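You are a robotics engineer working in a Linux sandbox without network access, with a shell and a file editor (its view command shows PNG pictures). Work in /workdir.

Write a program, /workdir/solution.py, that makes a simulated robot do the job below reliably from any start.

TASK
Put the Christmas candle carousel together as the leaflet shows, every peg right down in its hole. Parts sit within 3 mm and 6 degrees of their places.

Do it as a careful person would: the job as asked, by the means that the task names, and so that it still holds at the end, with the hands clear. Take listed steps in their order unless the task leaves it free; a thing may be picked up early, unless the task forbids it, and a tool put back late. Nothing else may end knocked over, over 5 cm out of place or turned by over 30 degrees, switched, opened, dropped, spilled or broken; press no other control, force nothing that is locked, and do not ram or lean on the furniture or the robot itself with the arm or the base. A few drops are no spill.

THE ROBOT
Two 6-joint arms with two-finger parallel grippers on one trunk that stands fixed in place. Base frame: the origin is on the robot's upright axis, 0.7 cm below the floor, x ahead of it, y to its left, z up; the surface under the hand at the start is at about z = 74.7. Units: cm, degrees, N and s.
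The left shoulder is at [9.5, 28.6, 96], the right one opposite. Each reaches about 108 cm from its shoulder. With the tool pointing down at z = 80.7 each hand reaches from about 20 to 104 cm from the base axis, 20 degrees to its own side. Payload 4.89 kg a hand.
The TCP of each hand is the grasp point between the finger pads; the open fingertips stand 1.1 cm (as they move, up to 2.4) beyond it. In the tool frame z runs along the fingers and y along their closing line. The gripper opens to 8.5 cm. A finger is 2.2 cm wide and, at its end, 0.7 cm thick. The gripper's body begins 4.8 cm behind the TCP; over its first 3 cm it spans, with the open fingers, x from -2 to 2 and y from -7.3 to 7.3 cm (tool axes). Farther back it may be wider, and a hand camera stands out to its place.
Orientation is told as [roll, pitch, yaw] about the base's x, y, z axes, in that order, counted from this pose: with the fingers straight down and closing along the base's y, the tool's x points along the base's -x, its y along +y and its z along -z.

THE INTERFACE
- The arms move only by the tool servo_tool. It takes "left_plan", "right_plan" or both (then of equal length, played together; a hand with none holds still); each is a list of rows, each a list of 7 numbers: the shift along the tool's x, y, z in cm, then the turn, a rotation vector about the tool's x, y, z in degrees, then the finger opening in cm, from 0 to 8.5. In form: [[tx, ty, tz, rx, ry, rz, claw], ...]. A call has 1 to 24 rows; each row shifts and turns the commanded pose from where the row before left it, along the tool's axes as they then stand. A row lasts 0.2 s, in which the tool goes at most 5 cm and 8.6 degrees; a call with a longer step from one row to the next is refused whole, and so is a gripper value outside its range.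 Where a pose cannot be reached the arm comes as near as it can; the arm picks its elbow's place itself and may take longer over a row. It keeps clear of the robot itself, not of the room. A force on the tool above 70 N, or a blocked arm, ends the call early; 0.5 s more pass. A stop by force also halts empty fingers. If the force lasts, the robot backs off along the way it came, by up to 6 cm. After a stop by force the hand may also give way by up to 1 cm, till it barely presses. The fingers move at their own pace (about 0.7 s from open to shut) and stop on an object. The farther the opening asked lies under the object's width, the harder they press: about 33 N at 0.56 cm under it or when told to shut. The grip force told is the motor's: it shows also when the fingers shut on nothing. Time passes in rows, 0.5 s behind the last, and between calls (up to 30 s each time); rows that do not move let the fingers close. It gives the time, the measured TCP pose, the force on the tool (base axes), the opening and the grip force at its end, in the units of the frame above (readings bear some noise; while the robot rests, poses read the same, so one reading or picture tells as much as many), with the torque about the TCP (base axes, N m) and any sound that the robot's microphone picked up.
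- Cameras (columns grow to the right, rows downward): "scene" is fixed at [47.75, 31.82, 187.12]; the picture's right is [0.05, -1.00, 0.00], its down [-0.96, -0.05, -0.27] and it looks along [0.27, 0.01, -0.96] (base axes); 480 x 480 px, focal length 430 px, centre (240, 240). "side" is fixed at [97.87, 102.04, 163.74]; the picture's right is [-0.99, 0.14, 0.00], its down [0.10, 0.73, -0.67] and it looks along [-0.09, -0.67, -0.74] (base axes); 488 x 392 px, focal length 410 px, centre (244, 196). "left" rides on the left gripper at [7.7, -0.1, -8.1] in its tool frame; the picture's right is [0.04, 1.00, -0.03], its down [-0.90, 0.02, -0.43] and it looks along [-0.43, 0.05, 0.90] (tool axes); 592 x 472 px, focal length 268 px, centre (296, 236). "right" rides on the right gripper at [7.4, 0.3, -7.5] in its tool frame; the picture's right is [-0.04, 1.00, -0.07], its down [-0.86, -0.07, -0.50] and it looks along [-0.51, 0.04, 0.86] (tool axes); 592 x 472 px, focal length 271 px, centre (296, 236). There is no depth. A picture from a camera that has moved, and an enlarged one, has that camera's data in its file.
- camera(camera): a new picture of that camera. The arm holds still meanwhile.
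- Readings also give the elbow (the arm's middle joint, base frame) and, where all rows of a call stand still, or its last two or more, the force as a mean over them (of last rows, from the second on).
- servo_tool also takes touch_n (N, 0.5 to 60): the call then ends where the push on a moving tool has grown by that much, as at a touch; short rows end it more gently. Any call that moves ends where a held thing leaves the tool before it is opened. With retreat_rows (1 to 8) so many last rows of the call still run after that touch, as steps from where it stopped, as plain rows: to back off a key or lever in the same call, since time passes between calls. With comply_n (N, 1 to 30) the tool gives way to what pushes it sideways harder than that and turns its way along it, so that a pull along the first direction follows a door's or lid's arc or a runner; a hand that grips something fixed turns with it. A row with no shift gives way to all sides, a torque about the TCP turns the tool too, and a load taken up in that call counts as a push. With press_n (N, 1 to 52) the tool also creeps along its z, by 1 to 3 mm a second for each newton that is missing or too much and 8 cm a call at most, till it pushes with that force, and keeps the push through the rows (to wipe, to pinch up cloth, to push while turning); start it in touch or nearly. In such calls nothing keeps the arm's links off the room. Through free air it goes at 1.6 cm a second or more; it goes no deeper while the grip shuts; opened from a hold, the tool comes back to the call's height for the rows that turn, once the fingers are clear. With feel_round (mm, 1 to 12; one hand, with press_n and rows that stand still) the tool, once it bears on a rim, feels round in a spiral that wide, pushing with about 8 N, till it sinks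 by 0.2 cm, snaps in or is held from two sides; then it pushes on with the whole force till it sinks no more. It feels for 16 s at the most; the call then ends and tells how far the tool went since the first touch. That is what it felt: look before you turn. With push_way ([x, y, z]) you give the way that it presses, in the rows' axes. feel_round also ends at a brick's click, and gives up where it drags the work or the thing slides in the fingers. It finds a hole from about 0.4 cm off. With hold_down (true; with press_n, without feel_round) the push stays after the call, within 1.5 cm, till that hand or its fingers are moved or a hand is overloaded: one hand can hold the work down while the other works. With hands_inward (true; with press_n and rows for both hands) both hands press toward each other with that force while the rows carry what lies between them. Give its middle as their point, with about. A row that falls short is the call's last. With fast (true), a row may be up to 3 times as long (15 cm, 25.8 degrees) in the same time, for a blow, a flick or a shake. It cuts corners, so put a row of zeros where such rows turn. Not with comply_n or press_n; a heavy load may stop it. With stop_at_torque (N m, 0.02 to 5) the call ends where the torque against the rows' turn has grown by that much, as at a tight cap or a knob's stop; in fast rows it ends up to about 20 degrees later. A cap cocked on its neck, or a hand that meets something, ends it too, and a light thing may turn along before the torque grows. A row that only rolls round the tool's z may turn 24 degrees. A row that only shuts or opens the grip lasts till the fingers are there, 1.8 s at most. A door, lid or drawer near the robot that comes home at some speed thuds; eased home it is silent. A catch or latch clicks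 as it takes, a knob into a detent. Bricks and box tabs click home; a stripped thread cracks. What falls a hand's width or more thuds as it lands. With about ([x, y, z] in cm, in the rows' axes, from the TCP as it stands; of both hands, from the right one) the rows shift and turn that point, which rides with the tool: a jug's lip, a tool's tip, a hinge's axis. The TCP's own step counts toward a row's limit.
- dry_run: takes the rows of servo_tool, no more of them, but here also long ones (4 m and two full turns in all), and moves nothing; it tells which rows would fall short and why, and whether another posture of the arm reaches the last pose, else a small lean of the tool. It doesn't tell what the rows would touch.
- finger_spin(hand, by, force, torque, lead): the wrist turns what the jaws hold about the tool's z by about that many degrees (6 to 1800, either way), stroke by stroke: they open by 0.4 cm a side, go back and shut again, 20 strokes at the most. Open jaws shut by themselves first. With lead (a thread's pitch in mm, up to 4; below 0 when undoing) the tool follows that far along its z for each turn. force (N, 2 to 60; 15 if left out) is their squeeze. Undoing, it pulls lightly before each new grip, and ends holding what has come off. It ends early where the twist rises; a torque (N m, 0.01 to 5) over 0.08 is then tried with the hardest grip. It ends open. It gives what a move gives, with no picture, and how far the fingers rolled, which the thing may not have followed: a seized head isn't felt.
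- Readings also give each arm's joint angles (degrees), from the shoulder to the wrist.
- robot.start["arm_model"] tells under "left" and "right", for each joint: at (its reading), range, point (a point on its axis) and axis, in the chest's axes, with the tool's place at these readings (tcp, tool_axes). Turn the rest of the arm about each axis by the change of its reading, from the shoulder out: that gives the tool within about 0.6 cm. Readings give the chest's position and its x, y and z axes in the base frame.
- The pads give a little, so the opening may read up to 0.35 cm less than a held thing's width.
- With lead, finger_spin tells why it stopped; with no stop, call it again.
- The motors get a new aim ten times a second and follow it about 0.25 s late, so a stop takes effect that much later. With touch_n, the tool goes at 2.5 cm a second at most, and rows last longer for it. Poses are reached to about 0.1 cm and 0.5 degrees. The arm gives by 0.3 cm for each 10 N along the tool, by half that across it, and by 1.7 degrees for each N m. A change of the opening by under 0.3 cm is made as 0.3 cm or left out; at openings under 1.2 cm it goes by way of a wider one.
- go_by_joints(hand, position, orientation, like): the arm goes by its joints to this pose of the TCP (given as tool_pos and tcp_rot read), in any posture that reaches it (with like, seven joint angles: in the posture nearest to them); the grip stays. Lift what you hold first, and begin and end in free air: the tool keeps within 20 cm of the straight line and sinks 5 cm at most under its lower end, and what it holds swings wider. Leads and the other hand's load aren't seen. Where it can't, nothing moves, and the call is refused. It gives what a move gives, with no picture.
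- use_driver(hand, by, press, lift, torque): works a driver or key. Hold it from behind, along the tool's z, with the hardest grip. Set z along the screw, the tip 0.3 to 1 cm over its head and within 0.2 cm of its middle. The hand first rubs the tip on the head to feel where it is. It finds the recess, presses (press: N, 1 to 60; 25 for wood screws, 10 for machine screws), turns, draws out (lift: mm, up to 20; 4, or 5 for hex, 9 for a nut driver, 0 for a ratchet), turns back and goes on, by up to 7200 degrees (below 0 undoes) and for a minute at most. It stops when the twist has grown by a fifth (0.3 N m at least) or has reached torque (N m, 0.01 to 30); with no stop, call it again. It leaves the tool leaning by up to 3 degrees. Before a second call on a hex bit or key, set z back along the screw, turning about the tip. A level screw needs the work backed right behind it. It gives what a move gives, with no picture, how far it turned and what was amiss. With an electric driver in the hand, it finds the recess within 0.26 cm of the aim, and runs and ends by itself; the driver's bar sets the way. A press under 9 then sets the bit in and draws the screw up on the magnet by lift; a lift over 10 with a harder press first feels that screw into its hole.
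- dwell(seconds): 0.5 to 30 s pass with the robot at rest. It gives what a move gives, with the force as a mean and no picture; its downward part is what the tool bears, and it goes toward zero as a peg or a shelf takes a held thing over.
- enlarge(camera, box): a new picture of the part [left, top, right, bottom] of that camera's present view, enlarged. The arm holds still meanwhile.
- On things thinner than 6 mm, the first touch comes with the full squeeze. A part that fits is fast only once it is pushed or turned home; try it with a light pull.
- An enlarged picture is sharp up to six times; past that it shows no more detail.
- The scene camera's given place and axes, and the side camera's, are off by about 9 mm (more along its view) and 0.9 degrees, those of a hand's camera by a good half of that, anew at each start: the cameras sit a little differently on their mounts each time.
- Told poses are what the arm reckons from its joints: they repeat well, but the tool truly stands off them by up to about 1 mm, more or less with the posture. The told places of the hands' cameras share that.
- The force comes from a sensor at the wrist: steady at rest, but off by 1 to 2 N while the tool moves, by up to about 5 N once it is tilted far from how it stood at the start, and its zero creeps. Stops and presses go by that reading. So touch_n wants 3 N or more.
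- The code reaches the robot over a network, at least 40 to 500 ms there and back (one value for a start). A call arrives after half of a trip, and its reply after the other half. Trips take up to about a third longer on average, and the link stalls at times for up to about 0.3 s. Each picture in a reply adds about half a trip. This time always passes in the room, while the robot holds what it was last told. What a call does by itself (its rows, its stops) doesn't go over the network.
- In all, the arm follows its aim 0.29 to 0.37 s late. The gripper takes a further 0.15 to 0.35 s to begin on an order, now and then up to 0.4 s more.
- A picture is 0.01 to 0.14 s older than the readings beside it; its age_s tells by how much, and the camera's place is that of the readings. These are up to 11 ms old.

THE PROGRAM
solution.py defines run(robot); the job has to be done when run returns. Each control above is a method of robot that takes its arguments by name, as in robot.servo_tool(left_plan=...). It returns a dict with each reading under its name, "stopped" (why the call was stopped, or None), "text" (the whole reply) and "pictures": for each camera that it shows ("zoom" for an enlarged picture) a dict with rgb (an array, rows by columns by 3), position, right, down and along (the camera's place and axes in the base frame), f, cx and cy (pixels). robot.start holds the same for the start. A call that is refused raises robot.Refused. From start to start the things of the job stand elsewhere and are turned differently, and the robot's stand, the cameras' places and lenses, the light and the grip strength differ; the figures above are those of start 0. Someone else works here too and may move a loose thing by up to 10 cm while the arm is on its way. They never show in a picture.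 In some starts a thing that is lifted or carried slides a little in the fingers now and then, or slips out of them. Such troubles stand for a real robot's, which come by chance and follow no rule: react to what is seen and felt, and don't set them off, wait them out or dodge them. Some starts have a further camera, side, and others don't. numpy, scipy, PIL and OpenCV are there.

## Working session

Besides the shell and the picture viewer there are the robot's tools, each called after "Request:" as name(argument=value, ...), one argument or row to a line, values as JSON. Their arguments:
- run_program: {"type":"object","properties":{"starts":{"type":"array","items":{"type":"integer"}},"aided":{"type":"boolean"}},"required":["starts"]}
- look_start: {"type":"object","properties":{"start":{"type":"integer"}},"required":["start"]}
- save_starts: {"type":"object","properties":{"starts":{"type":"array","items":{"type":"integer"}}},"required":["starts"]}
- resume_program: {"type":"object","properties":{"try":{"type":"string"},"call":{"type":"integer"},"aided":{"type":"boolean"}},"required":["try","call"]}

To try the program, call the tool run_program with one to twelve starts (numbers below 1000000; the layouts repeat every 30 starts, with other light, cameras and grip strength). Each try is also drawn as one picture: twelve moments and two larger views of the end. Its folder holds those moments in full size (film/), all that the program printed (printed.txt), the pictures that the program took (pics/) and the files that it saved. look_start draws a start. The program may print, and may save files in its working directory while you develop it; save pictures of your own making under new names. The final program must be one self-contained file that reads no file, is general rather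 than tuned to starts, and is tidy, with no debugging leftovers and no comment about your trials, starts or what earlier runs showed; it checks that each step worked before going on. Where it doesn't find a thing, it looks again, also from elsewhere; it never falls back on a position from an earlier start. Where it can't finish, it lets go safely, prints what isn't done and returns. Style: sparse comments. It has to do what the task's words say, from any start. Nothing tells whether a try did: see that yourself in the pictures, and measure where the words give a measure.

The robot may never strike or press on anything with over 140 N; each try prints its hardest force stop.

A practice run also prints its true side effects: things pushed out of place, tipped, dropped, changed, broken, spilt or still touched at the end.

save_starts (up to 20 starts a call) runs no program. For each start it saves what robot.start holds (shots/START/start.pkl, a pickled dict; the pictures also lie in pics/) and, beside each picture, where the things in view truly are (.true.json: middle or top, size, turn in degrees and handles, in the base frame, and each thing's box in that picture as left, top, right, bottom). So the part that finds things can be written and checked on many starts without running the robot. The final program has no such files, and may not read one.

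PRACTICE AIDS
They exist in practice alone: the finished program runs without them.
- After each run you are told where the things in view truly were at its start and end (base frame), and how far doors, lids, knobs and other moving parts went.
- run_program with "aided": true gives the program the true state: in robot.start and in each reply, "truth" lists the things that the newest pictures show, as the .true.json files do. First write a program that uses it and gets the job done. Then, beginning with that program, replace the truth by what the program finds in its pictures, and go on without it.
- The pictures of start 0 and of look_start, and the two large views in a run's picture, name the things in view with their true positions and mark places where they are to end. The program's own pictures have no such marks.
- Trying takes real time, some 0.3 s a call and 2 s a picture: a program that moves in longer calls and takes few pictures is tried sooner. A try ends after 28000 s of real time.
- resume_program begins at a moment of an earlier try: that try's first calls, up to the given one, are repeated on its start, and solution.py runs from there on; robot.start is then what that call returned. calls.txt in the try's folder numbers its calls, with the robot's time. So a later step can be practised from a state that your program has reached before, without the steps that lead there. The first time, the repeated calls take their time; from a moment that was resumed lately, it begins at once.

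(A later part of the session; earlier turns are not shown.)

View /workdir/v/sc0.png

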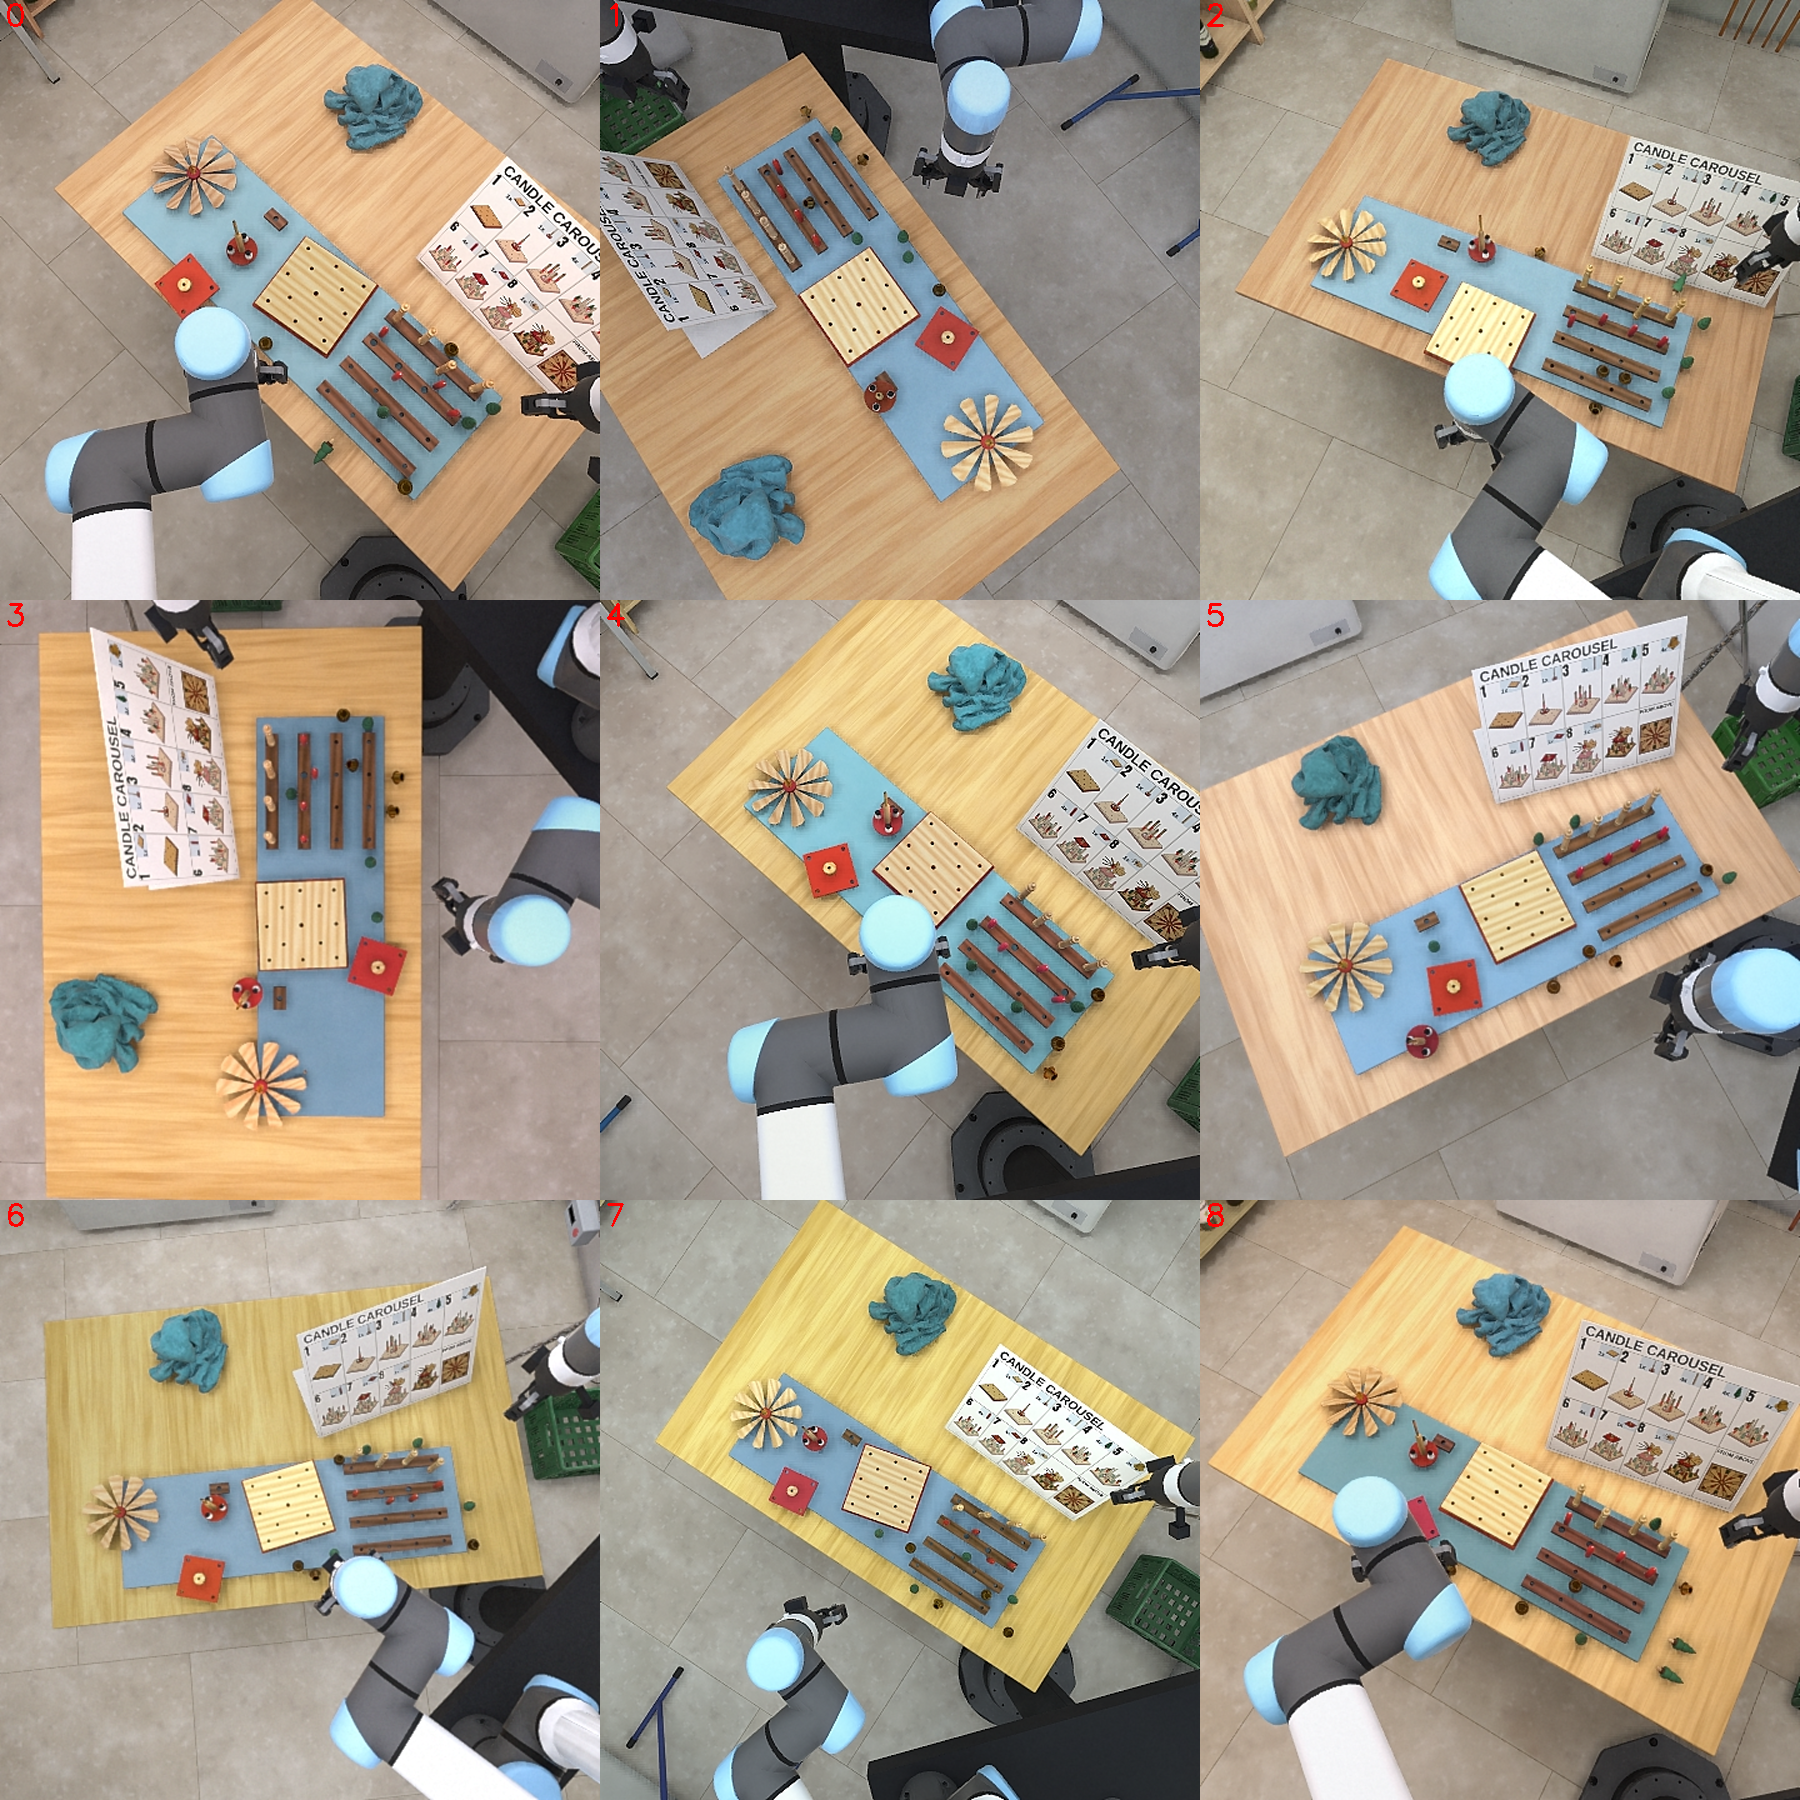

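```bash
cd /workdir; cat > tr.py <<'E'
import json,glob
def truth(s):
    T={}
    for f in glob.glob(f'/workdir/shots/{s}/pics/*.true.json'):
        for t in json.load(open(f))['things']:
            T[(t['name'],tuple(t['centre']))]=t
    return sorted(T.values(),key=lambda t:t['name'])
E
python3 -c "
from tr import *
import collections
for s in range(40):
    T=truth(s)
    c=collections.Counter(t['name'] for t in T)
    print(s,len(T),[ (t['name'].split()[-1],t['tilt']) for t in T if t['tilt']>3])
for s in (0,1,30):
  for t in truth(s): print(s,{k:v for k,v in t.items() if k!='box'})
"
cat > solution.py <<'E'
def run(robot):
    for box in ([230,10,320,100],[300,5,400,105],[215,75,315,175],[300,60,400,160]):
        robot.enlarge(camera='scene',box=box)
    for box in ([70,245,170,345],[150,240,230,320],[140,315,220,395],[205,190,305,290],[280,140,400,260],[260,240,340,320]):
        robot.enlarge(camera='scene',box=box)
E
```

```text
0 16 [('holder', 110), ('roof', 10), ('tree', 99)]
1 16 [('holder', 47), ('holder', 47)]
2 16 [('holder', 47), ('holder', 47), ('tree', 61)]
3 16 [('holder', 47), ('holder', 47), ('holder', 47)]
4 16 [('holder', 47)]
5 16 [('holder', 47)]
6 16 [('holder', 47)]
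7 16 [('holder', 47)]
8 16 [('holder', 47), ('holder', 47), ('tree', 99)]
9 16 [('roof', 12)]
10 16 [('base', 5)]
11 16 []
12 16 []
13 16 [('holder', 110), ('tree', 108)]
14 16 [('turntable', 23)]
15 16 [('holder', 47), ('holder', 47), ('tree', 99), ('tree', 99)]
16 16 [('turntable', 101)]
17 16 []
18 16 [('holder', 47)]
19 16 [('holder', 47), ('holder', 47), ('tree', 99)]
20 16 [('holder', 47)]
21 16 [('tree', 99)]
22 16 [('holder', 47), ('turntable', 23), ('tree', 64)]
23 16 []
24 16 [('base', 5)]
25 16 [('holder', 47)]
26 16 [('holder', 109), ('holder', 47)]
27 16 [('holder', 47), ('tree', 63), ('tree', 99)]
28 16 [('holder', 47), ('roof', 9)]
29 16 [('roof', 9)]
30 16 [('holder', 109), ('roof', 10), ('tree', 99)]
31 16 [('holder', 47)]
32 16 [('holder', 47), ('holder', 47), ('tree', 58)]
33 16 [('holder', 47), ('holder', 47), ('holder', 47)]
34 16 [('holder', 47)]
35 16 [('holder', 47)]
36 16 [('holder', 47)]
37 16 [('holder', 47)]
38 16 [('holder', 47), ('holder', 47), ('tree', 99)]
39 16 [('holder', 6), ('roof', 12)]
0 {'name': 'candle holder', 'centre': [71.3, 49.1, 76.1], 'size': [3.0, 3.0, 2.8], 'yaw': 37.0, 'tilt': 110, 'foot_top_z': [73.7, 78.6]}
0 {'name': 'candle holder', 'centre': [42.0, 11.2, 77.3], 'size': [3.0, 3.0, 2.8], 'yaw': -166.0, 'tilt': 0, 'foot_top_z': [75.9, 78.7]}
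0 {'name': 'candle holder', 'centre': [68.7, 40.1, 77.3], 'size': [3.0, 3.0, 2.8], 'yaw': 135.0, 'tilt': 0, 'foot_top_z': [75.9, 78.7]}
0 {'name': 'carousel base', 'centre': [79.9, 30.2, 76.9], 'size': [19.7, 19.7, 2.0], 'yaw': -123.0, 'tilt': 0, 'foot_top_z': [75.9, 77.9]}
0 {'name': 'carousel candle', 'centre': [72.1, 16.0, 79.2], 'size': [1.4, 1.4, 6.6], 'yaw': -83.0, 'tilt': 0, 'foot_top_z': [75.9, 82.5]}
0 {'name': 'carousel candle', 'centre': [63.1, 13.2, 79.2], 'size': [1.4, 1.4, 6.6], 'yaw': 53.0, 'tilt': 0, 'foot_top_z': [75.9, 82.5]}
0 {'name': 'carousel candle', 'centre': [61.8, 4.7, 79.2], 'size': [1.4, 1.4, 6.6], 'yaw': 158.0, 'tilt': 0, 'foot_top_z': [75.9, 82.5]}
0 {'name': 'carousel fan', 'centre': [106.6, 59.1, 78.4], 'size': [19.5, 19.1, 5.0], 'yaw': 116.0, 'tilt': 1, 'foot_top_z': [75.7, 81.1]}
0 {'name': 'carousel pillar', 'centre': [75.4, 13.1, 82.3], 'size': [1.6, 1.6, 12.4], 'yaw': -7.0, 'tilt': 0, 'foot_top_z': [76.1, 88.5]}
0 {'name': 'carousel pillar', 'centre': [70.8, 7.9, 82.3], 'size': [1.6, 1.6, 12.4], 'yaw': -131.0, 'tilt': 0, 'foot_top_z': [76.1, 88.5]}
0 {'name': 'carousel pillar', 'centre': [64.8, 4.3, 82.1], 'size': [1.6, 1.6, 12.4], 'yaw': 63.0, 'tilt': 0, 'foot_top_z': [75.9, 88.3]}
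0 {'name': 'carousel roof', 'centre': [80.4, 58.1, 76.9], 'size': [10.3, 10.3, 2.6], 'yaw': -137.0, 'tilt': 10, 'foot_top_z': [74.7, 79.2]}
0 {'name': 'snowman turntable', 'centre': [88.9, 46.7, 84.5], 'size': [6.8, 6.8, 17.3], 'yaw': -132.0, 'tilt': 0, 'foot_top_z': [75.9, 93.2]}
0 {'name': 'wooden fir tree', 'centre': [56.0, 15.7, 79.1], 'size': [2.5, 2.5, 6.4], 'yaw': -83.0, 'tilt': 0, 'foot_top_z': [75.9, 82.3]}
0 {'name': 'wooden fir tree', 'centre': [57.9, -6.2, 79.1], 'size': [2.5, 2.5, 6.4], 'yaw': 12.0, 'tilt': 0, 'foot_top_z': [75.9, 82.3]}
0 {'name': 'wooden fir tree', 'centre': [47.8, 27.1, 75.8], 'size': [2.5, 2.5, 6.4], 'yaw': 13.0, 'tilt': 99, 'foot_top_z': [73.8, 77.8]}
1 {'name': 'candle holder', 'centre': [72.8, 50.5, 77.0], 'size': [2.9, 2.9, 2.7], 'yaw': -50.0, 'tilt': 0, 'foot_top_z': [75.7, 78.4]}
1 {'name': 'candle holder', 'centre': [59.2, 18.3, 76.8], 'size': [2.9, 2.9, 2.7], 'yaw': 151.0, 'tilt': 47, 'foot_top_z': [74.6, 79.0]}
1 {'name': 'candle holder', 'centre': [46.1, 27.1, 75.6], 'size': [2.9, 2.9, 2.7], 'yaw': 171.0, 'tilt': 47, 'foot_top_z': [73.2, 78.0]}
1 {'name': 'carousel base', 'centre': [79.7, 34.2, 76.6], 'size': [19.4, 19.4, 2.0], 'yaw': -132.0, 'tilt': 0, 'foot_top_z': [75.7, 77.6]}
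1 {'name': 'carousel candle', 'centre': [68.1, 22.2, 78.9], 'size': [1.4, 1.4, 6.5], 'yaw': 3.0, 'tilt': 0, 'foot_top_z': [75.7, 82.1]}
1 {'name': 'carousel candle', 'centre': [63.5, 17.1, 78.9], 'size': [1.4, 1.4, 6.5], 'yaw': -144.0, 'tilt': 0, 'foot_top_z': [75.7, 82.1]}
1 {'name': 'carousel candle', 'centre': [58.9, 12.1, 78.9], 'size': [1.4, 1.4, 6.5], 'yaw': -23.0, 'tilt': 0, 'foot_top_z': [75.7, 82.1]}
1 {'name': 'carousel fan', 'centre': [102.0, 66.4, 78.1], 'size': [19.2, 18.8, 4.9], 'yaw': 112.0, 'tilt': 0, 'foot_top_z': [75.7, 80.6]}
1 {'name': 'carousel pillar', 'centre': [73.2, 17.6, 82.0], 'size': [1.5, 1.5, 12.2], 'yaw': -166.0, 'tilt': 0, 'foot_top_z': [75.9, 88.1]}
1 {'name': 'carousel pillar', 'centre': [68.6, 12.5, 82.0], 'size': [1.5, 1.5, 12.2], 'yaw': -132.0, 'tilt': 0, 'foot_top_z': [75.9, 88.1]}
1 {'name': 'carousel pillar', 'centre': [63.9, 7.4, 82.0], 'size': [1.5, 1.5, 12.2], 'yaw': 93.0, 'tilt': 0, 'foot_top_z': [75.9, 88.1]}
1 {'name': 'carousel roof', 'centre': [82.6, 54.2, 76.9], 'size': [10.2, 10.2, 2.5], 'yaw': -22.0, 'tilt': 0, 'foot_top_z': [75.7, 78.2]}
1 {'name': 'snowman turntable', 'centre': [97.7, 42.8, 84.2], 'size': [6.7, 6.7, 17.0], 'yaw': -127.0, 'tilt': 0, 'foot_top_z': [75.7, 92.7]}
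1 {'name': 'wooden fir tree', 'centre': [67.2, 42.4, 78.8], 'size': [2.4, 2.4, 6.3], 'yaw': 127.0, 'tilt': 0, 'foot_top_z': [75.7, 81.9]}
1 {'name': 'wooden fir tree', 'centre': [65.5, 30.6, 78.8], 'size': [2.4, 2.4, 6.3], 'yaw': 76.0, 'tilt': 0, 'foot_top_z': [75.7, 81.9]}
1 {'name': 'wooden fir tree', 'centre': [63.0, 40.3, 78.8], 'size': [2.4, 2.4, 6.3], 'yaw': -100.0, 'tilt': 0, 'foot_top_z': [75.7, 81.9]}
30 {'name': 'candle holder', 'centre': [70.8, 49.3, 76.1], 'size': [3.0, 3.0, 2.8], 'yaw': 38.0, 'tilt': 109, 'foot_top_z': [73.7, 78.5]}
30 {'name': 'candle holder', 'centre': [42.0, 11.2, 77.3], 'size': [3.0, 3.0, 2.8], 'yaw': -166.0, 'tilt': 0, 'foot_top_z': [75.9, 78.7]}
30 {'name': 'candle holder', 'centre': [68.7, 40.1, 77.3], 'size': [3.0, 3.0, 2.8], 'yaw': 135.0, 'tilt': 0, 'foot_top_z': [75.9, 78.7]}
30 {'name': 'carousel base', 'centre': [79.9, 30.2, 76.9], 'size': [19.7, 19.7, 2.0], 'yaw': -123.0, 'tilt': 0, 'foot_top_z': [75.9, 77.9]}
30 {'name': 'carousel candle', 'centre': [72.1, 16.0, 79.2], 'size': [1.4, 1.4, 6.6], 'yaw': -83.0, 'tilt': 0, 'foot_top_z': [75.9, 82.5]}
30 {'name': 'carousel candle', 'centre': [63.1, 13.2, 79.2], 'size': [1.4, 1.4, 6.6], 'yaw': 53.0, 'tilt': 0, 'foot_top_z': [75.9, 82.5]}
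30 {'name': 'carousel candle', 'centre': [61.8, 4.7, 79.2], 'size': [1.4, 1.4, 6.6], 'yaw': 158.0, 'tilt': 0, 'foot_top_z': [75.9, 82.5]}
30 {'name': 'carousel fan', 'centre': [106.6, 59.1, 78.4], 'size': [19.5, 19.1, 5.0], 'yaw': 116.0, 'tilt': 1, 'foot_top_z': [75.7, 81.1]}
30 {'name': 'carousel pillar', 'centre': [75.4, 13.1, 82.3], 'size': [1.6, 1.6, 12.4], 'yaw': -7.0, 'tilt': 0, 'foot_top_z': [76.1, 88.5]}
30 {'name': 'carousel pillar', 'centre': [70.8, 7.9, 82.3], 'size': [1.6, 1.6, 12.4], 'yaw': -131.0, 'tilt': 0, 'foot_top_z': [76.1, 88.5]}
30 {'name': 'carousel pillar', 'centre': [64.8, 4.3, 82.1], 'size': [1.6, 1.6, 12.4], 'yaw': 63.0, 'tilt': 0, 'foot_top_z': [75.9, 88.3]}
30 {'name': 'carousel roof', 'centre': [80.4, 58.1, 76.9], 'size': [10.3, 10.3, 2.6], 'yaw': -137.0, 'tilt': 10, 'foot_top_z': [74.7, 79.2]}
30 {'name': 'snowman turntable', 'centre': [88.9, 46.7, 84.5], 'size': [6.8, 6.8, 17.3], 'yaw': -132.0, 'tilt': 0, 'foot_top_z': [75.9, 93.2]}
30 {'name': 'wooden fir tree', 'centre': [56.0, 15.7, 79.1], 'size': [2.5, 2.5, 6.4], 'yaw': -83.0, 'tilt': 0, 'foot_top_z': [75.9, 82.3]}
30 {'name': 'wooden fir tree', 'centre': [57.9, -6.2, 79.1], 'size': [2.5, 2.5, 6.4], 'yaw': 12.0, 'tilt': 0, 'foot_top_z': [75.9, 82.3]}
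30 {'name': 'wooden fir tree', 'centre': [48.7, 27.1, 75.8], 'size': [2.5, 2.5, 6.4], 'yaw': -86.0, 'tilt': 99, 'foot_top_z': [73.8, 77.8]}
```

Request:
run_program(
  starts=[5],
  aided=true,
)

```text
start 5: the program ran to its end; ended at 3 s after 10 calls; force stops 0; side effects: none; picture: runs/003_start5/film.png
truly, at the start (base frame, cm): carousel fan middle [107.0, 52.9, 78.1], turned -156.0 degrees; carousel roof middle [85.3, 47.7, 77.0], turned 35.0 degrees; snowman turntable middle [86.4, 59.8, 84.0], turned 19.0 degrees; carousel base middle [80.6, 27.0, 76.7], turned -130.0 degrees; carousel pillar middle [76.5, 11.7, 81.9], turned -51.0 degrees; candle holder middle [67.1, 39.4, 76.0], turned -160.0 degrees; carousel candle middle [71.4, 16.0, 78.9], turned 2.0 degrees; wooden fir tree middle [92.4, 42.0, 78.8], turned -99.0 degrees; carousel pillar middle [72.3, 6.6, 81.9], turned 157.0 degrees; candle holder middle [63.3, 30.0, 77.1], turned 83.0 degrees; carousel candle middle [67.2, 10.8, 78.9], turned -32.0 degrees; wooden fir tree middle [76.6, 4.9, 77.7], turned 111.0 degrees; carousel pillar middle [68.0, 1.5, 81.9], turned -130.0 degrees; candle holder middle [57.6, 29.3, 75.7], turned -25.0 degrees; carousel candle middle [62.9, 5.7, 78.9], turned -83.0 degrees; wooden fir tree middle [82.2, 11.8, 77.7], turned 53.0 degrees
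truly, at the end (base frame, cm): carousel fan middle [107.0, 52.9, 78.1], turned -156.0 degrees; carousel roof middle [85.3, 47.7, 77.0], turned 35.0 degrees; snowman turntable middle [86.4, 59.8, 84.0], turned 19.0 degrees; carousel base middle [80.6, 27.0, 76.7], turned -130.0 degrees; carousel pillar middle [76.5, 11.7, 81.9], turned -51.0 degrees; candle holder middle [67.1, 39.4, 76.0], turned -160.0 degrees; carousel candle middle [71.4, 16.0, 78.9], turned 2.0 degrees; wooden fir tree middle [92.4, 42.0, 78.8], turned -99.0 degrees; carousel pillar middle [72.3, 6.6, 81.9], turned 157.0 degrees; candle holder middle [63.3, 30.0, 77.1], turned 83.0 degrees; carousel candle middle [67.2, 10.8, 78.9], turned -32.0 degrees; wooden fir tree middle [76.6, 4.9, 77.7], turned 111.0 degrees; carousel pillar middle [68.0, 1.5, 81.9], turned -130.0 degrees; candle holder middle [57.6, 29.3, 75.7], turned -25.0 degrees; carousel candle middle [62.9, 5.7, 78.9], turned -83.0 degrees; wooden fir tree middle [82.2, 11.8, 77.7], turned 53.0 degrees
```

```bash
cd /workdir; ls -R runs/003_start5 | head -60; cat runs/003_start5/calls.txt; cat runs/003_start5/pics/001*.json; cat > mont.py <<'E'
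import sys,cv2,numpy as np
out=sys.argv[1]; cols=int(sys.argv[2]); w=int(sys.argv[3]); fs=sys.argv[4:]
ims=[]
for f in fs:
    im=cv2.imread(f); h=int(round(im.shape[0]*w/im.shape[1]))
    im=cv2.resize(im,(w,h),interpolation=cv2.INTER_CUBIC if w>im.shape[1] else cv2.INTER_AREA)
    cv2.putText(im,f.split('/')[-1][:-4],(4,16),0,0.5,(255,0,255),1)
    ims.append(im)
H=max(i.shape[0] for i in ims)
ims=[np.pad(i,((0,H-i.shape[0]),(0,0),(0,0))) for i in ims]
while len(ims)%cols: ims.append(np.zeros_like(ims[0]))
cv2.imwrite(out,np.vstack([np.hstack(ims[i:i+cols]) for i in range(0,len(ims),cols)]))
E
python3 mont.py v/a.png 2 800 runs/003_start5/pics/00[1-4]*zoom.png; python3 mont.py v/b.png 3 600 runs/003_start5/pics/00[5-9]*zoom.png runs/003_start5/pics/010*zoom.png
```

```text
runs/003_start5:
calls.txt
film
film.png
pics
printed.txt
solution.py

runs/003_start5/film:
00_0s.png
01_0s.png
02_0s.png
03_0s.png
04_0s.png
05_0s.png
06_3s.png
07_3s.png
08_3s.png
09_3s.png
10_3s.png
11_3s.png

runs/003_start5/pics:
000_left.json
000_left.png
000_right.json
000_right.png
000_scene.json
000_scene.png
000_side.json
000_side.png
001_zoom.json
001_zoom.png
002_zoom.json
002_zoom.png
003_zoom.json
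003_zoom.png
004_zoom.json
004_zoom.png
005_zoom.json
005_zoom.png
006_zoom.json
006_zoom.png
007_zoom.json
007_zoom.png
008_zoom.json
008_zoom.png
009_zoom.json
009_zoom.png
010_zoom.json
010_zoom.png
1 0.1 s enlarge
2 0.4 s enlarge
3 0.7 s enlarge
4 1.0 s enlarge
5 1.3 s enlarge
6 1.6 s enlarge
7 1.9 s enlarge
8 2.2 s enlarge
9 2.5 s enlarge
10 2.7 s enlarge
{"position": [72.08, 53.28, 187.22], "right": [-0.9113, -0.4117, 0.0], "down": [-0.3996, 0.8846, -0.2406], "along": [0.099, -0.2193, -0.9706], "f": 2330.5, "cx": 53.3, "cy": 1226.7, "age_s": 0.048}
```

View /workdir/v/a.png

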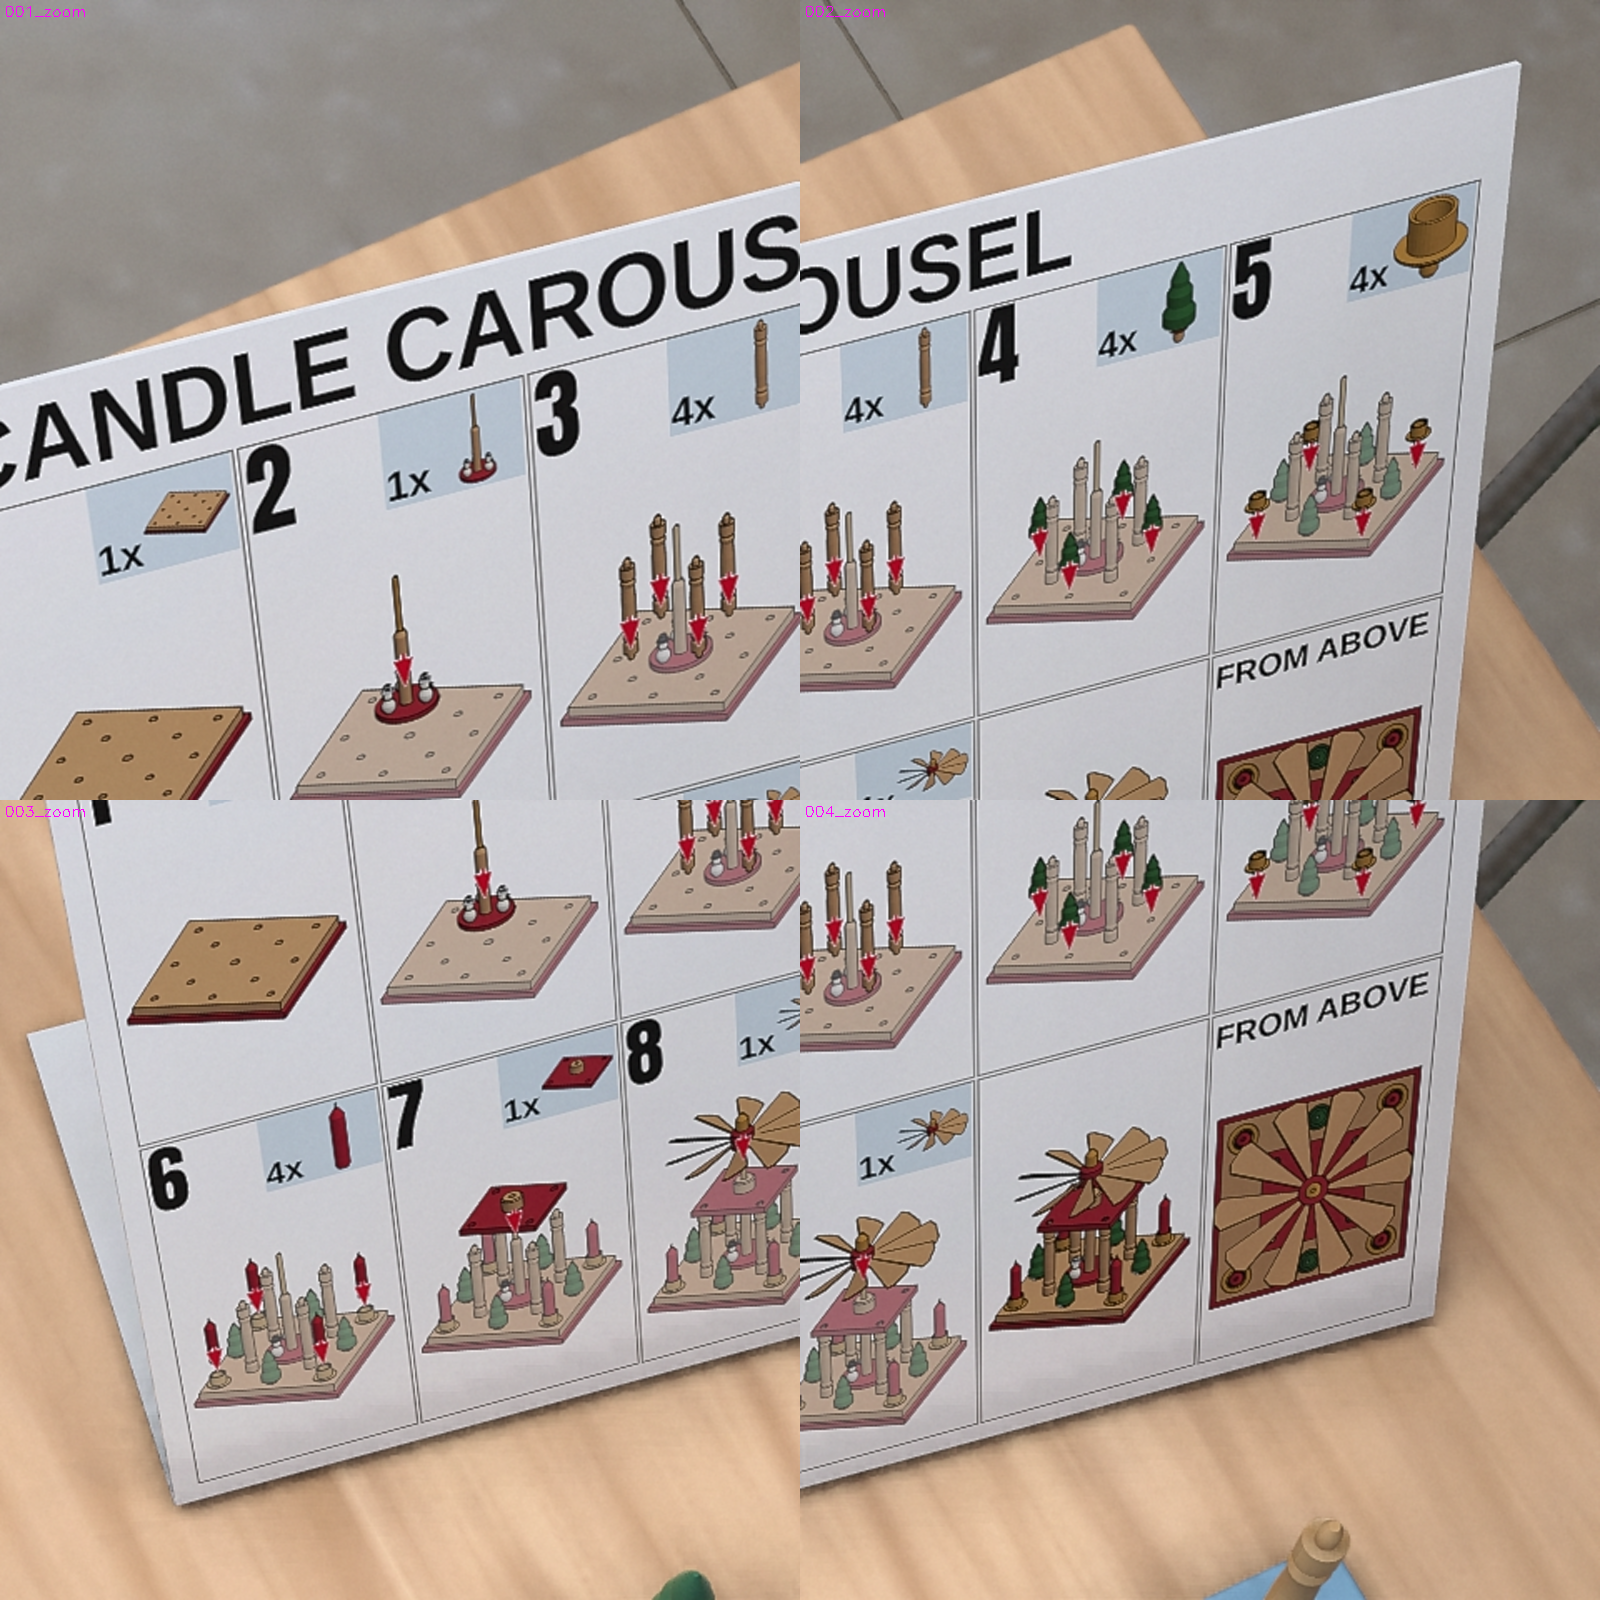

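View /workdir/v/b.png

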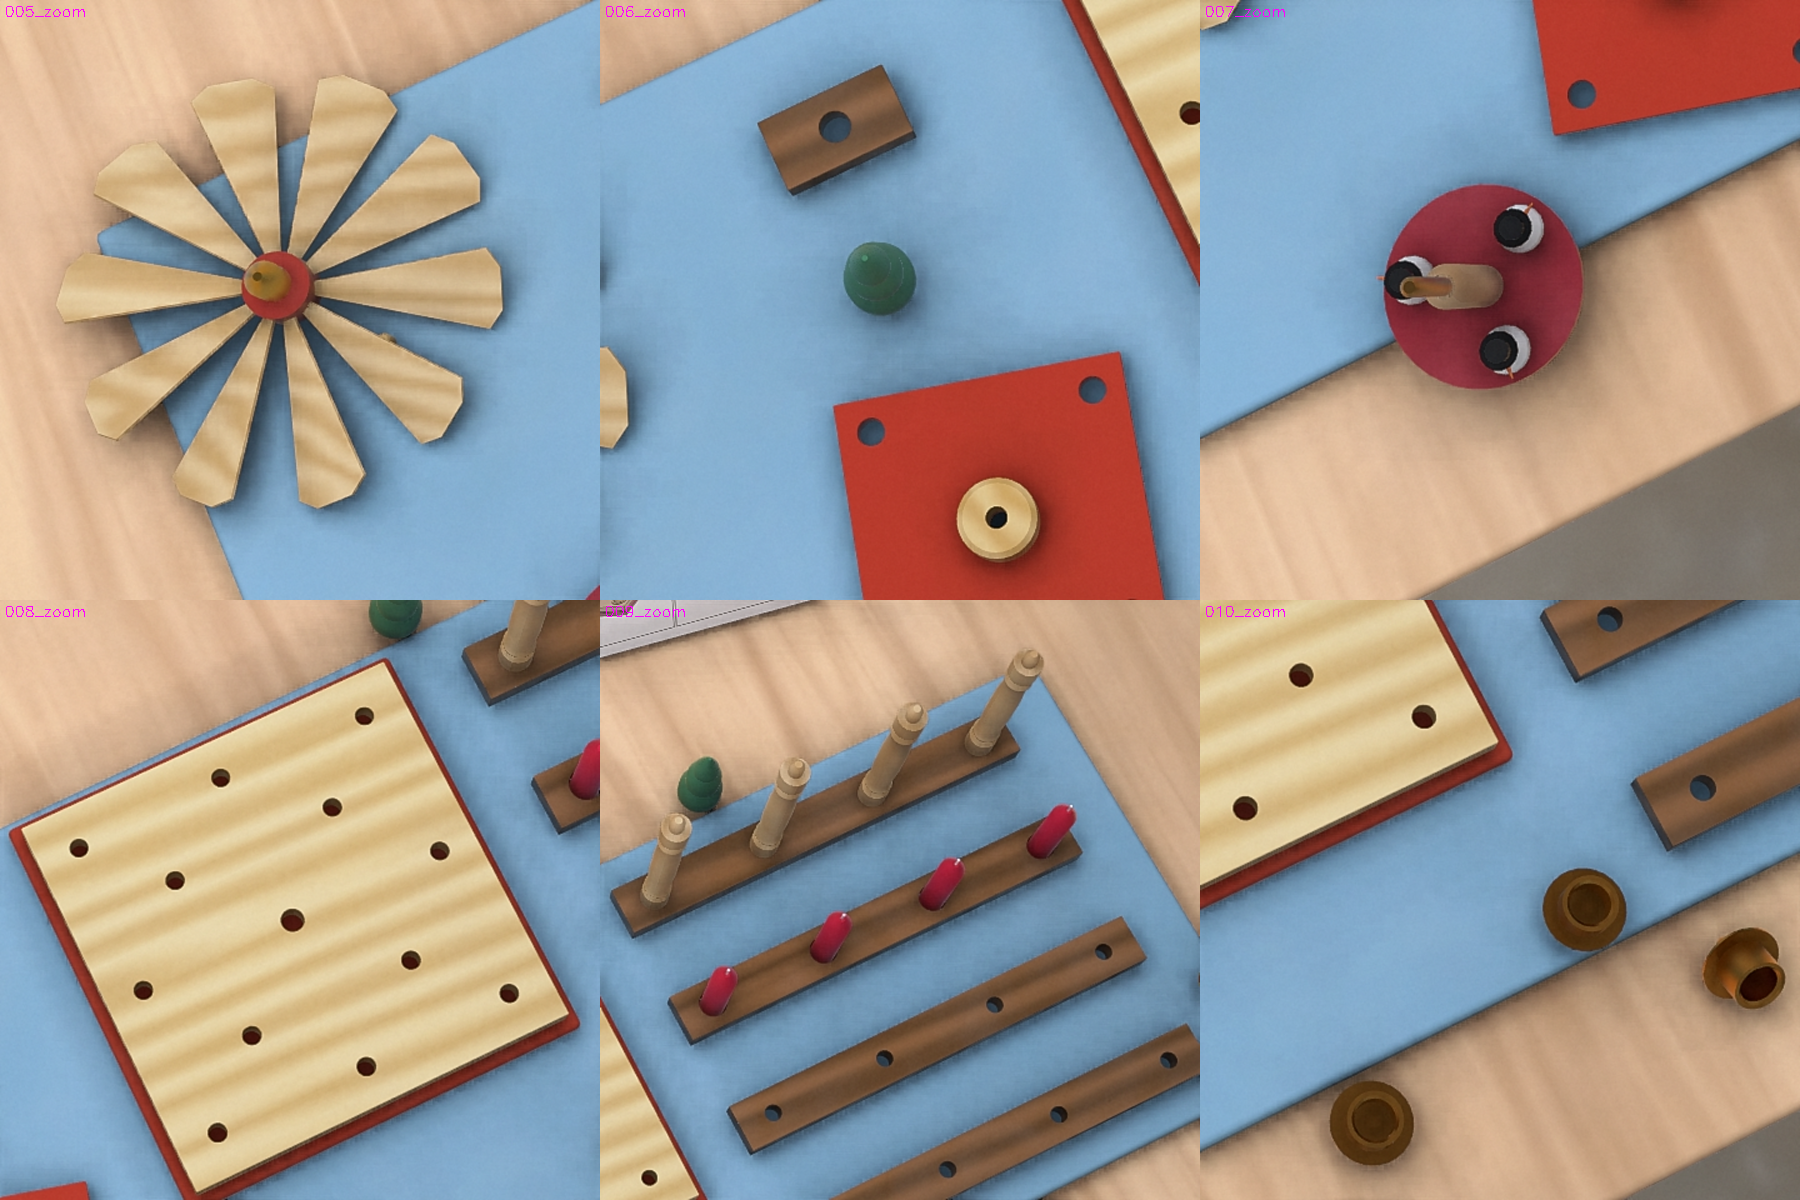

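```bash
cd /workdir; cat > rect.py <<'E'
import pickle, cv2, numpy as np
from tr import *
def rect(s):
    d=pickle.load(open(f'shots/{s}/start.pkl','rb')); p=d['pictures']['scene']
    T=truth(s); b=[t for t in T if 'base' in t['name']][0]; f=[t for t in T if 'fan' in t['name']][0]
    k=8
    X,Y=np.meshgrid(np.arange(-50,60,1/k),np.arange(-25,25,1/k))
    a=np.radians(50)
    u=np.array([np.cos(a),np.sin(a),0]); v=np.array([np.sin(a),-np.cos(a),0])
    P=np.array([b['centre'][0],b['centre'][1],76])+X[...,None]*u+(Y[...,None]-4)*v-p['position']
    z=P@p['along']
    im=cv2.remap(p['rgb'][:,:,::-1].copy(),(P@p['right']/z*p['f']+p['cx']).astype('f4'),(P@p['down']/z*p['f']+p['cy']).astype('f4'),cv2.INTER_CUBIC)
    cv2.putText(im,str(s),(5,25),0,1,(0,0,255),2)
    return im
for g in range(3):
    ims=[rect(s) for s in range(g*10,g*10+10)]
    cv2.imwrite(f'v/r{g}.png',np.vstack([np.hstack(ims[i*2:i*2+2]) for i in range(5)]))
for s in range(30):
    T=truth(s); o=[]
    for n in ('base','fan','roof','turntable'):
        t=[t for t in T if n in t['name']][0]; c=np.array(t['centre'])
        o.append(f"{n} {c} L{np.hypot(c[0]-6,c[1]-42):.0f} R{np.hypot(c[0]-6,c[1]+42):.0f}")
    b=[t for t in T if 'base' in t['name']][0]
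    print(s,b['size'][0],b['yaw'],' | '.join(o))
E
python3 rect.py; python3 -c "import torch" ; python3 -c "import numba"; pip list 2>/dev/null | head -40; which gcc
```

```text
0 19.7 -123.0 base [79.9 30.2 76.9] L75 R103 | fan [106.6  59.1  78.4] L102 R143 | roof [80.4 58.1 76.9] L76 R125 | turntable [88.9 46.7 84.5] L83 R121
1 19.4 -132.0 base [79.7 34.2 76.6] L74 R106 | fan [102.   66.4  78.1] L99 R145 | roof [82.6 54.2 76.9] L78 R123 | turntable [97.7 42.8 84.2] L92 R125
2 19.3 134.0 base [70.8 45.  77.1] L65 R108 | fan [103.5  67.1  78.5] L101 R146 | roof [87.1 54.2 77.4] L82 R126 | turntable [90.1 37.5 84.6] L84 R116
3 18.6 -127.0 base [77.  33.6 76.2] L71 R104 | fan [104.6  53.8  77.6] L99 R137 | roof [70.5 50.1 76.5] L65 R112 | turntable [94.7 37.4 82.3] L89 R119
4 19.2 -143.0 base [82.9 17.6 76.4] L81 R97 | fan [107.5  45.8  77.9] L102 R134 | roof [86.7 39.7 76.7] L81 R115 | turntable [95.2 25.5 83.9] L91 R112
5 18.8 -130.0 base [80.6 27.  76.7] L76 R102 | fan [107.   52.9  78.1] L102 R139 | roof [85.3 47.7 77. ] L80 R120 | turntable [86.4 59.8 84. ] L82 R130
6 18.9 -117.0 base [75.2 34.3 76.9] L70 R103 | fan [102.6  64.8  78.4] L99 R144 | roof [77.1 61.6 77.2] L74 R126 | turntable [87.2 47.7 84.2] L81 R121
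7 18.6 -125.0 base [83.3 32.2 75.9] L78 R107 | fan [110.3  57.5  77.3] L105 R144 | roof [88.9 55.8 76.2] L84 R128 | turntable [100.5  46.9  83.1] L95 R130
8 18.3 -130.0 base [81.1 32.8 76.8] L76 R106 | fan [108.7  59.   78.2] L104 R144 | roof [77.7 51.9 77.1] L72 R118 | turntable [92.9 46.9 83.9] L87 R124
9 18.4 -34.0 base [88.7 24.6 76.8] L85 R106 | fan [111.1  52.8  78.2] L106 R142 | roof [87.5 59.7 77. ] L83 R130 | turntable [95.6 36.6 84.1] L90 R119
10 18.6 40.0 base [90.8 17.2 76.6] L88 R103 | fan [108.4  57.6  78.3] L104 R143 | roof [84.3 45.3 77.2] L78 R117 | turntable [99.3 31.9 84.1] L94 R119
11 19.6 -136.0 base [86.8 16.8 76. ] L85 R100 | fan [111.8  39.4  77.4] L106 R133 | roof [91.6 37.2 76.3] L86 R117 | turntable [98.  27.8 83.6] L93 R115
12 19.2 131.0 base [77.3 30.2 75.5] L72 R101 | fan [103.1  57.4  76.9] L98 R139 | roof [83.  49.9 75.8] L77 R120 | turntable [68.3 44.6 81.8] L62 R107
13 19.4 -133.0 base [79.4 32.7 76.9] L74 R105 | fan [109.1  59.9  78.3] L105 R145 | roof [88.1 56.2 77.2] L83 R128 | turntable [94.7 41.8 84.5] L89 R122
14 19.0 -120.0 base [74.6 35.  76.8] L69 R103 | fan [99.  64.6 78.2] L96 R141 | roof [78.2 57.6 77.1] L74 R123 | turntable [97.7 37.3 82.5] L92 R121
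15 19.1 -142.0 base [80.5 31.4 76.4] L75 R105 | fan [106.1  55.6  77.9] L101 R140 | roof [84.7 55.9 76.7] L80 R126 | turntable [93.9 40.4 83.8] L88 R120
16 18.3 -53.0 base [81.9 31.8 76.9] L77 R106 | fan [111.9  50.1  78.3] L106 R140 | roof [88.5 49.5 77.2] L83 R123 | turntable [108.7  25.2  76.7] L104 R123
17 19.1 -144.0 base [81.9 22.  75.4] L78 R99 | fan [110.3  47.   76.9] L104 R137 | roof [87.7 43.1 75.7] L82 R118 | turntable [103.3  23.2  81.7] L99 R117
18 18.3 -142.0 base [85.8 24.8 75.4] L82 R104 | fan [111.2  47.2  76.9] L105 R138 | roof [87.  44.  75.7] L81 R118 | turntable [99.1 32.3 82.5] L94 R119
19 19.2 -130.0 base [76.3 28.3 75.3] L72 R99 | fan [109.7  45.8  76.7] L104 R136 | roof [91.1 42.  75.6] L85 R120 | turntable [91.3 14.4 82.7] L90 R102
20 19.5 -48.0 base [95.7 11.4 76.2] L95 R104 | fan [111.4  40.8  77.7] L105 R134 | roof [89.9 30.6 76.5] L85 R111 | turntable [109.   19.2  83.9] L105 R120
21 18.6 -133.0 base [82.4 23.6 76.4] L79 R101 | fan [106.2  55.6  77.8] L101 R140 | roof [75.9 42.4 76.7] L70 R110 | turntable [96.3 36.7 83.8] L90 R120
22 19.7 -135.0 base [80.1 30.5 76.6] L75 R104 | fan [109.8  58.6  78.1] L105 R145 | roof [82.5 55.8 76.9] L78 R124 | turntable [103.3  34.   82.5] L98 R123
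23 18.3 -124.0 base [82.  29.7 75.5] L77 R104 | fan [108.   50.8  76.9] L102 R138 | roof [79.5 51.2 75.8] L74 R119 | turntable [92.9 43.6 82.6] L87 R122
24 19.0 58.0 base [92.6 18.4 76.1] L90 R106 | fan [110.8  54.2  77.6] L106 R142 | roof [91.4 42.5 76.4] L85 R120 | turntable [101.6  35.5  83.5] L96 R123
25 19.0 -131.0 base [78.1 29.3 75.2] L73 R101 | fan [102.1  55.6  76.6] L97 R137 | roof [84.7 47.7 75.4] L79 R119 | turntable [94.8 34.8 82.5] L89 R117
26 19.8 -127.0 base [78.3 34.9 75.8] L73 R106 | fan [106.7  53.   77.3] L101 R138 | roof [93.7 65.7 76.1] L91 R139 | turntable [89.7 44.6 83.5] L84 R120
27 19.7 -130.0 base [77.7 36.9 75.3] L72 R107 | fan [106.5  63.8  76.7] L103 R146 | roof [75.9 60.7 75.6] L72 R124 | turntable [88.4 48.6 82.9] L83 R122
28 18.7 136.0 base [86.5 23.3 77. ] L83 R104 | fan [108.2  47.7  78.4] L102 R136 | roof [83.2 53.9 77.1] L78 R123 | turntable [100.5  29.1  83.1] L95 R118
29 18.5 -126.0 base [80.2 30.6 75.5] L75 R104 | fan [101.3  65.1  76.9] L98 R143 | roof [70.7 45.1 75.6] L65 R109 | turntable [99.8 37.5 82.6] L94 R123Traceback (most recent call last):
  File "<string>", line 1, in <module>
    import torch
ModuleNotFoundError: No module named 'torch'
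Traceback (most recent call last):
  File "<string>", line 1, in <module>
    import numba
ModuleNotFoundError: No module named 'numba'
which: no gcc in (/usr/local/sbin:/usr/local/bin:/usr/sbin:/usr/bin:/sbin:/bin)
```

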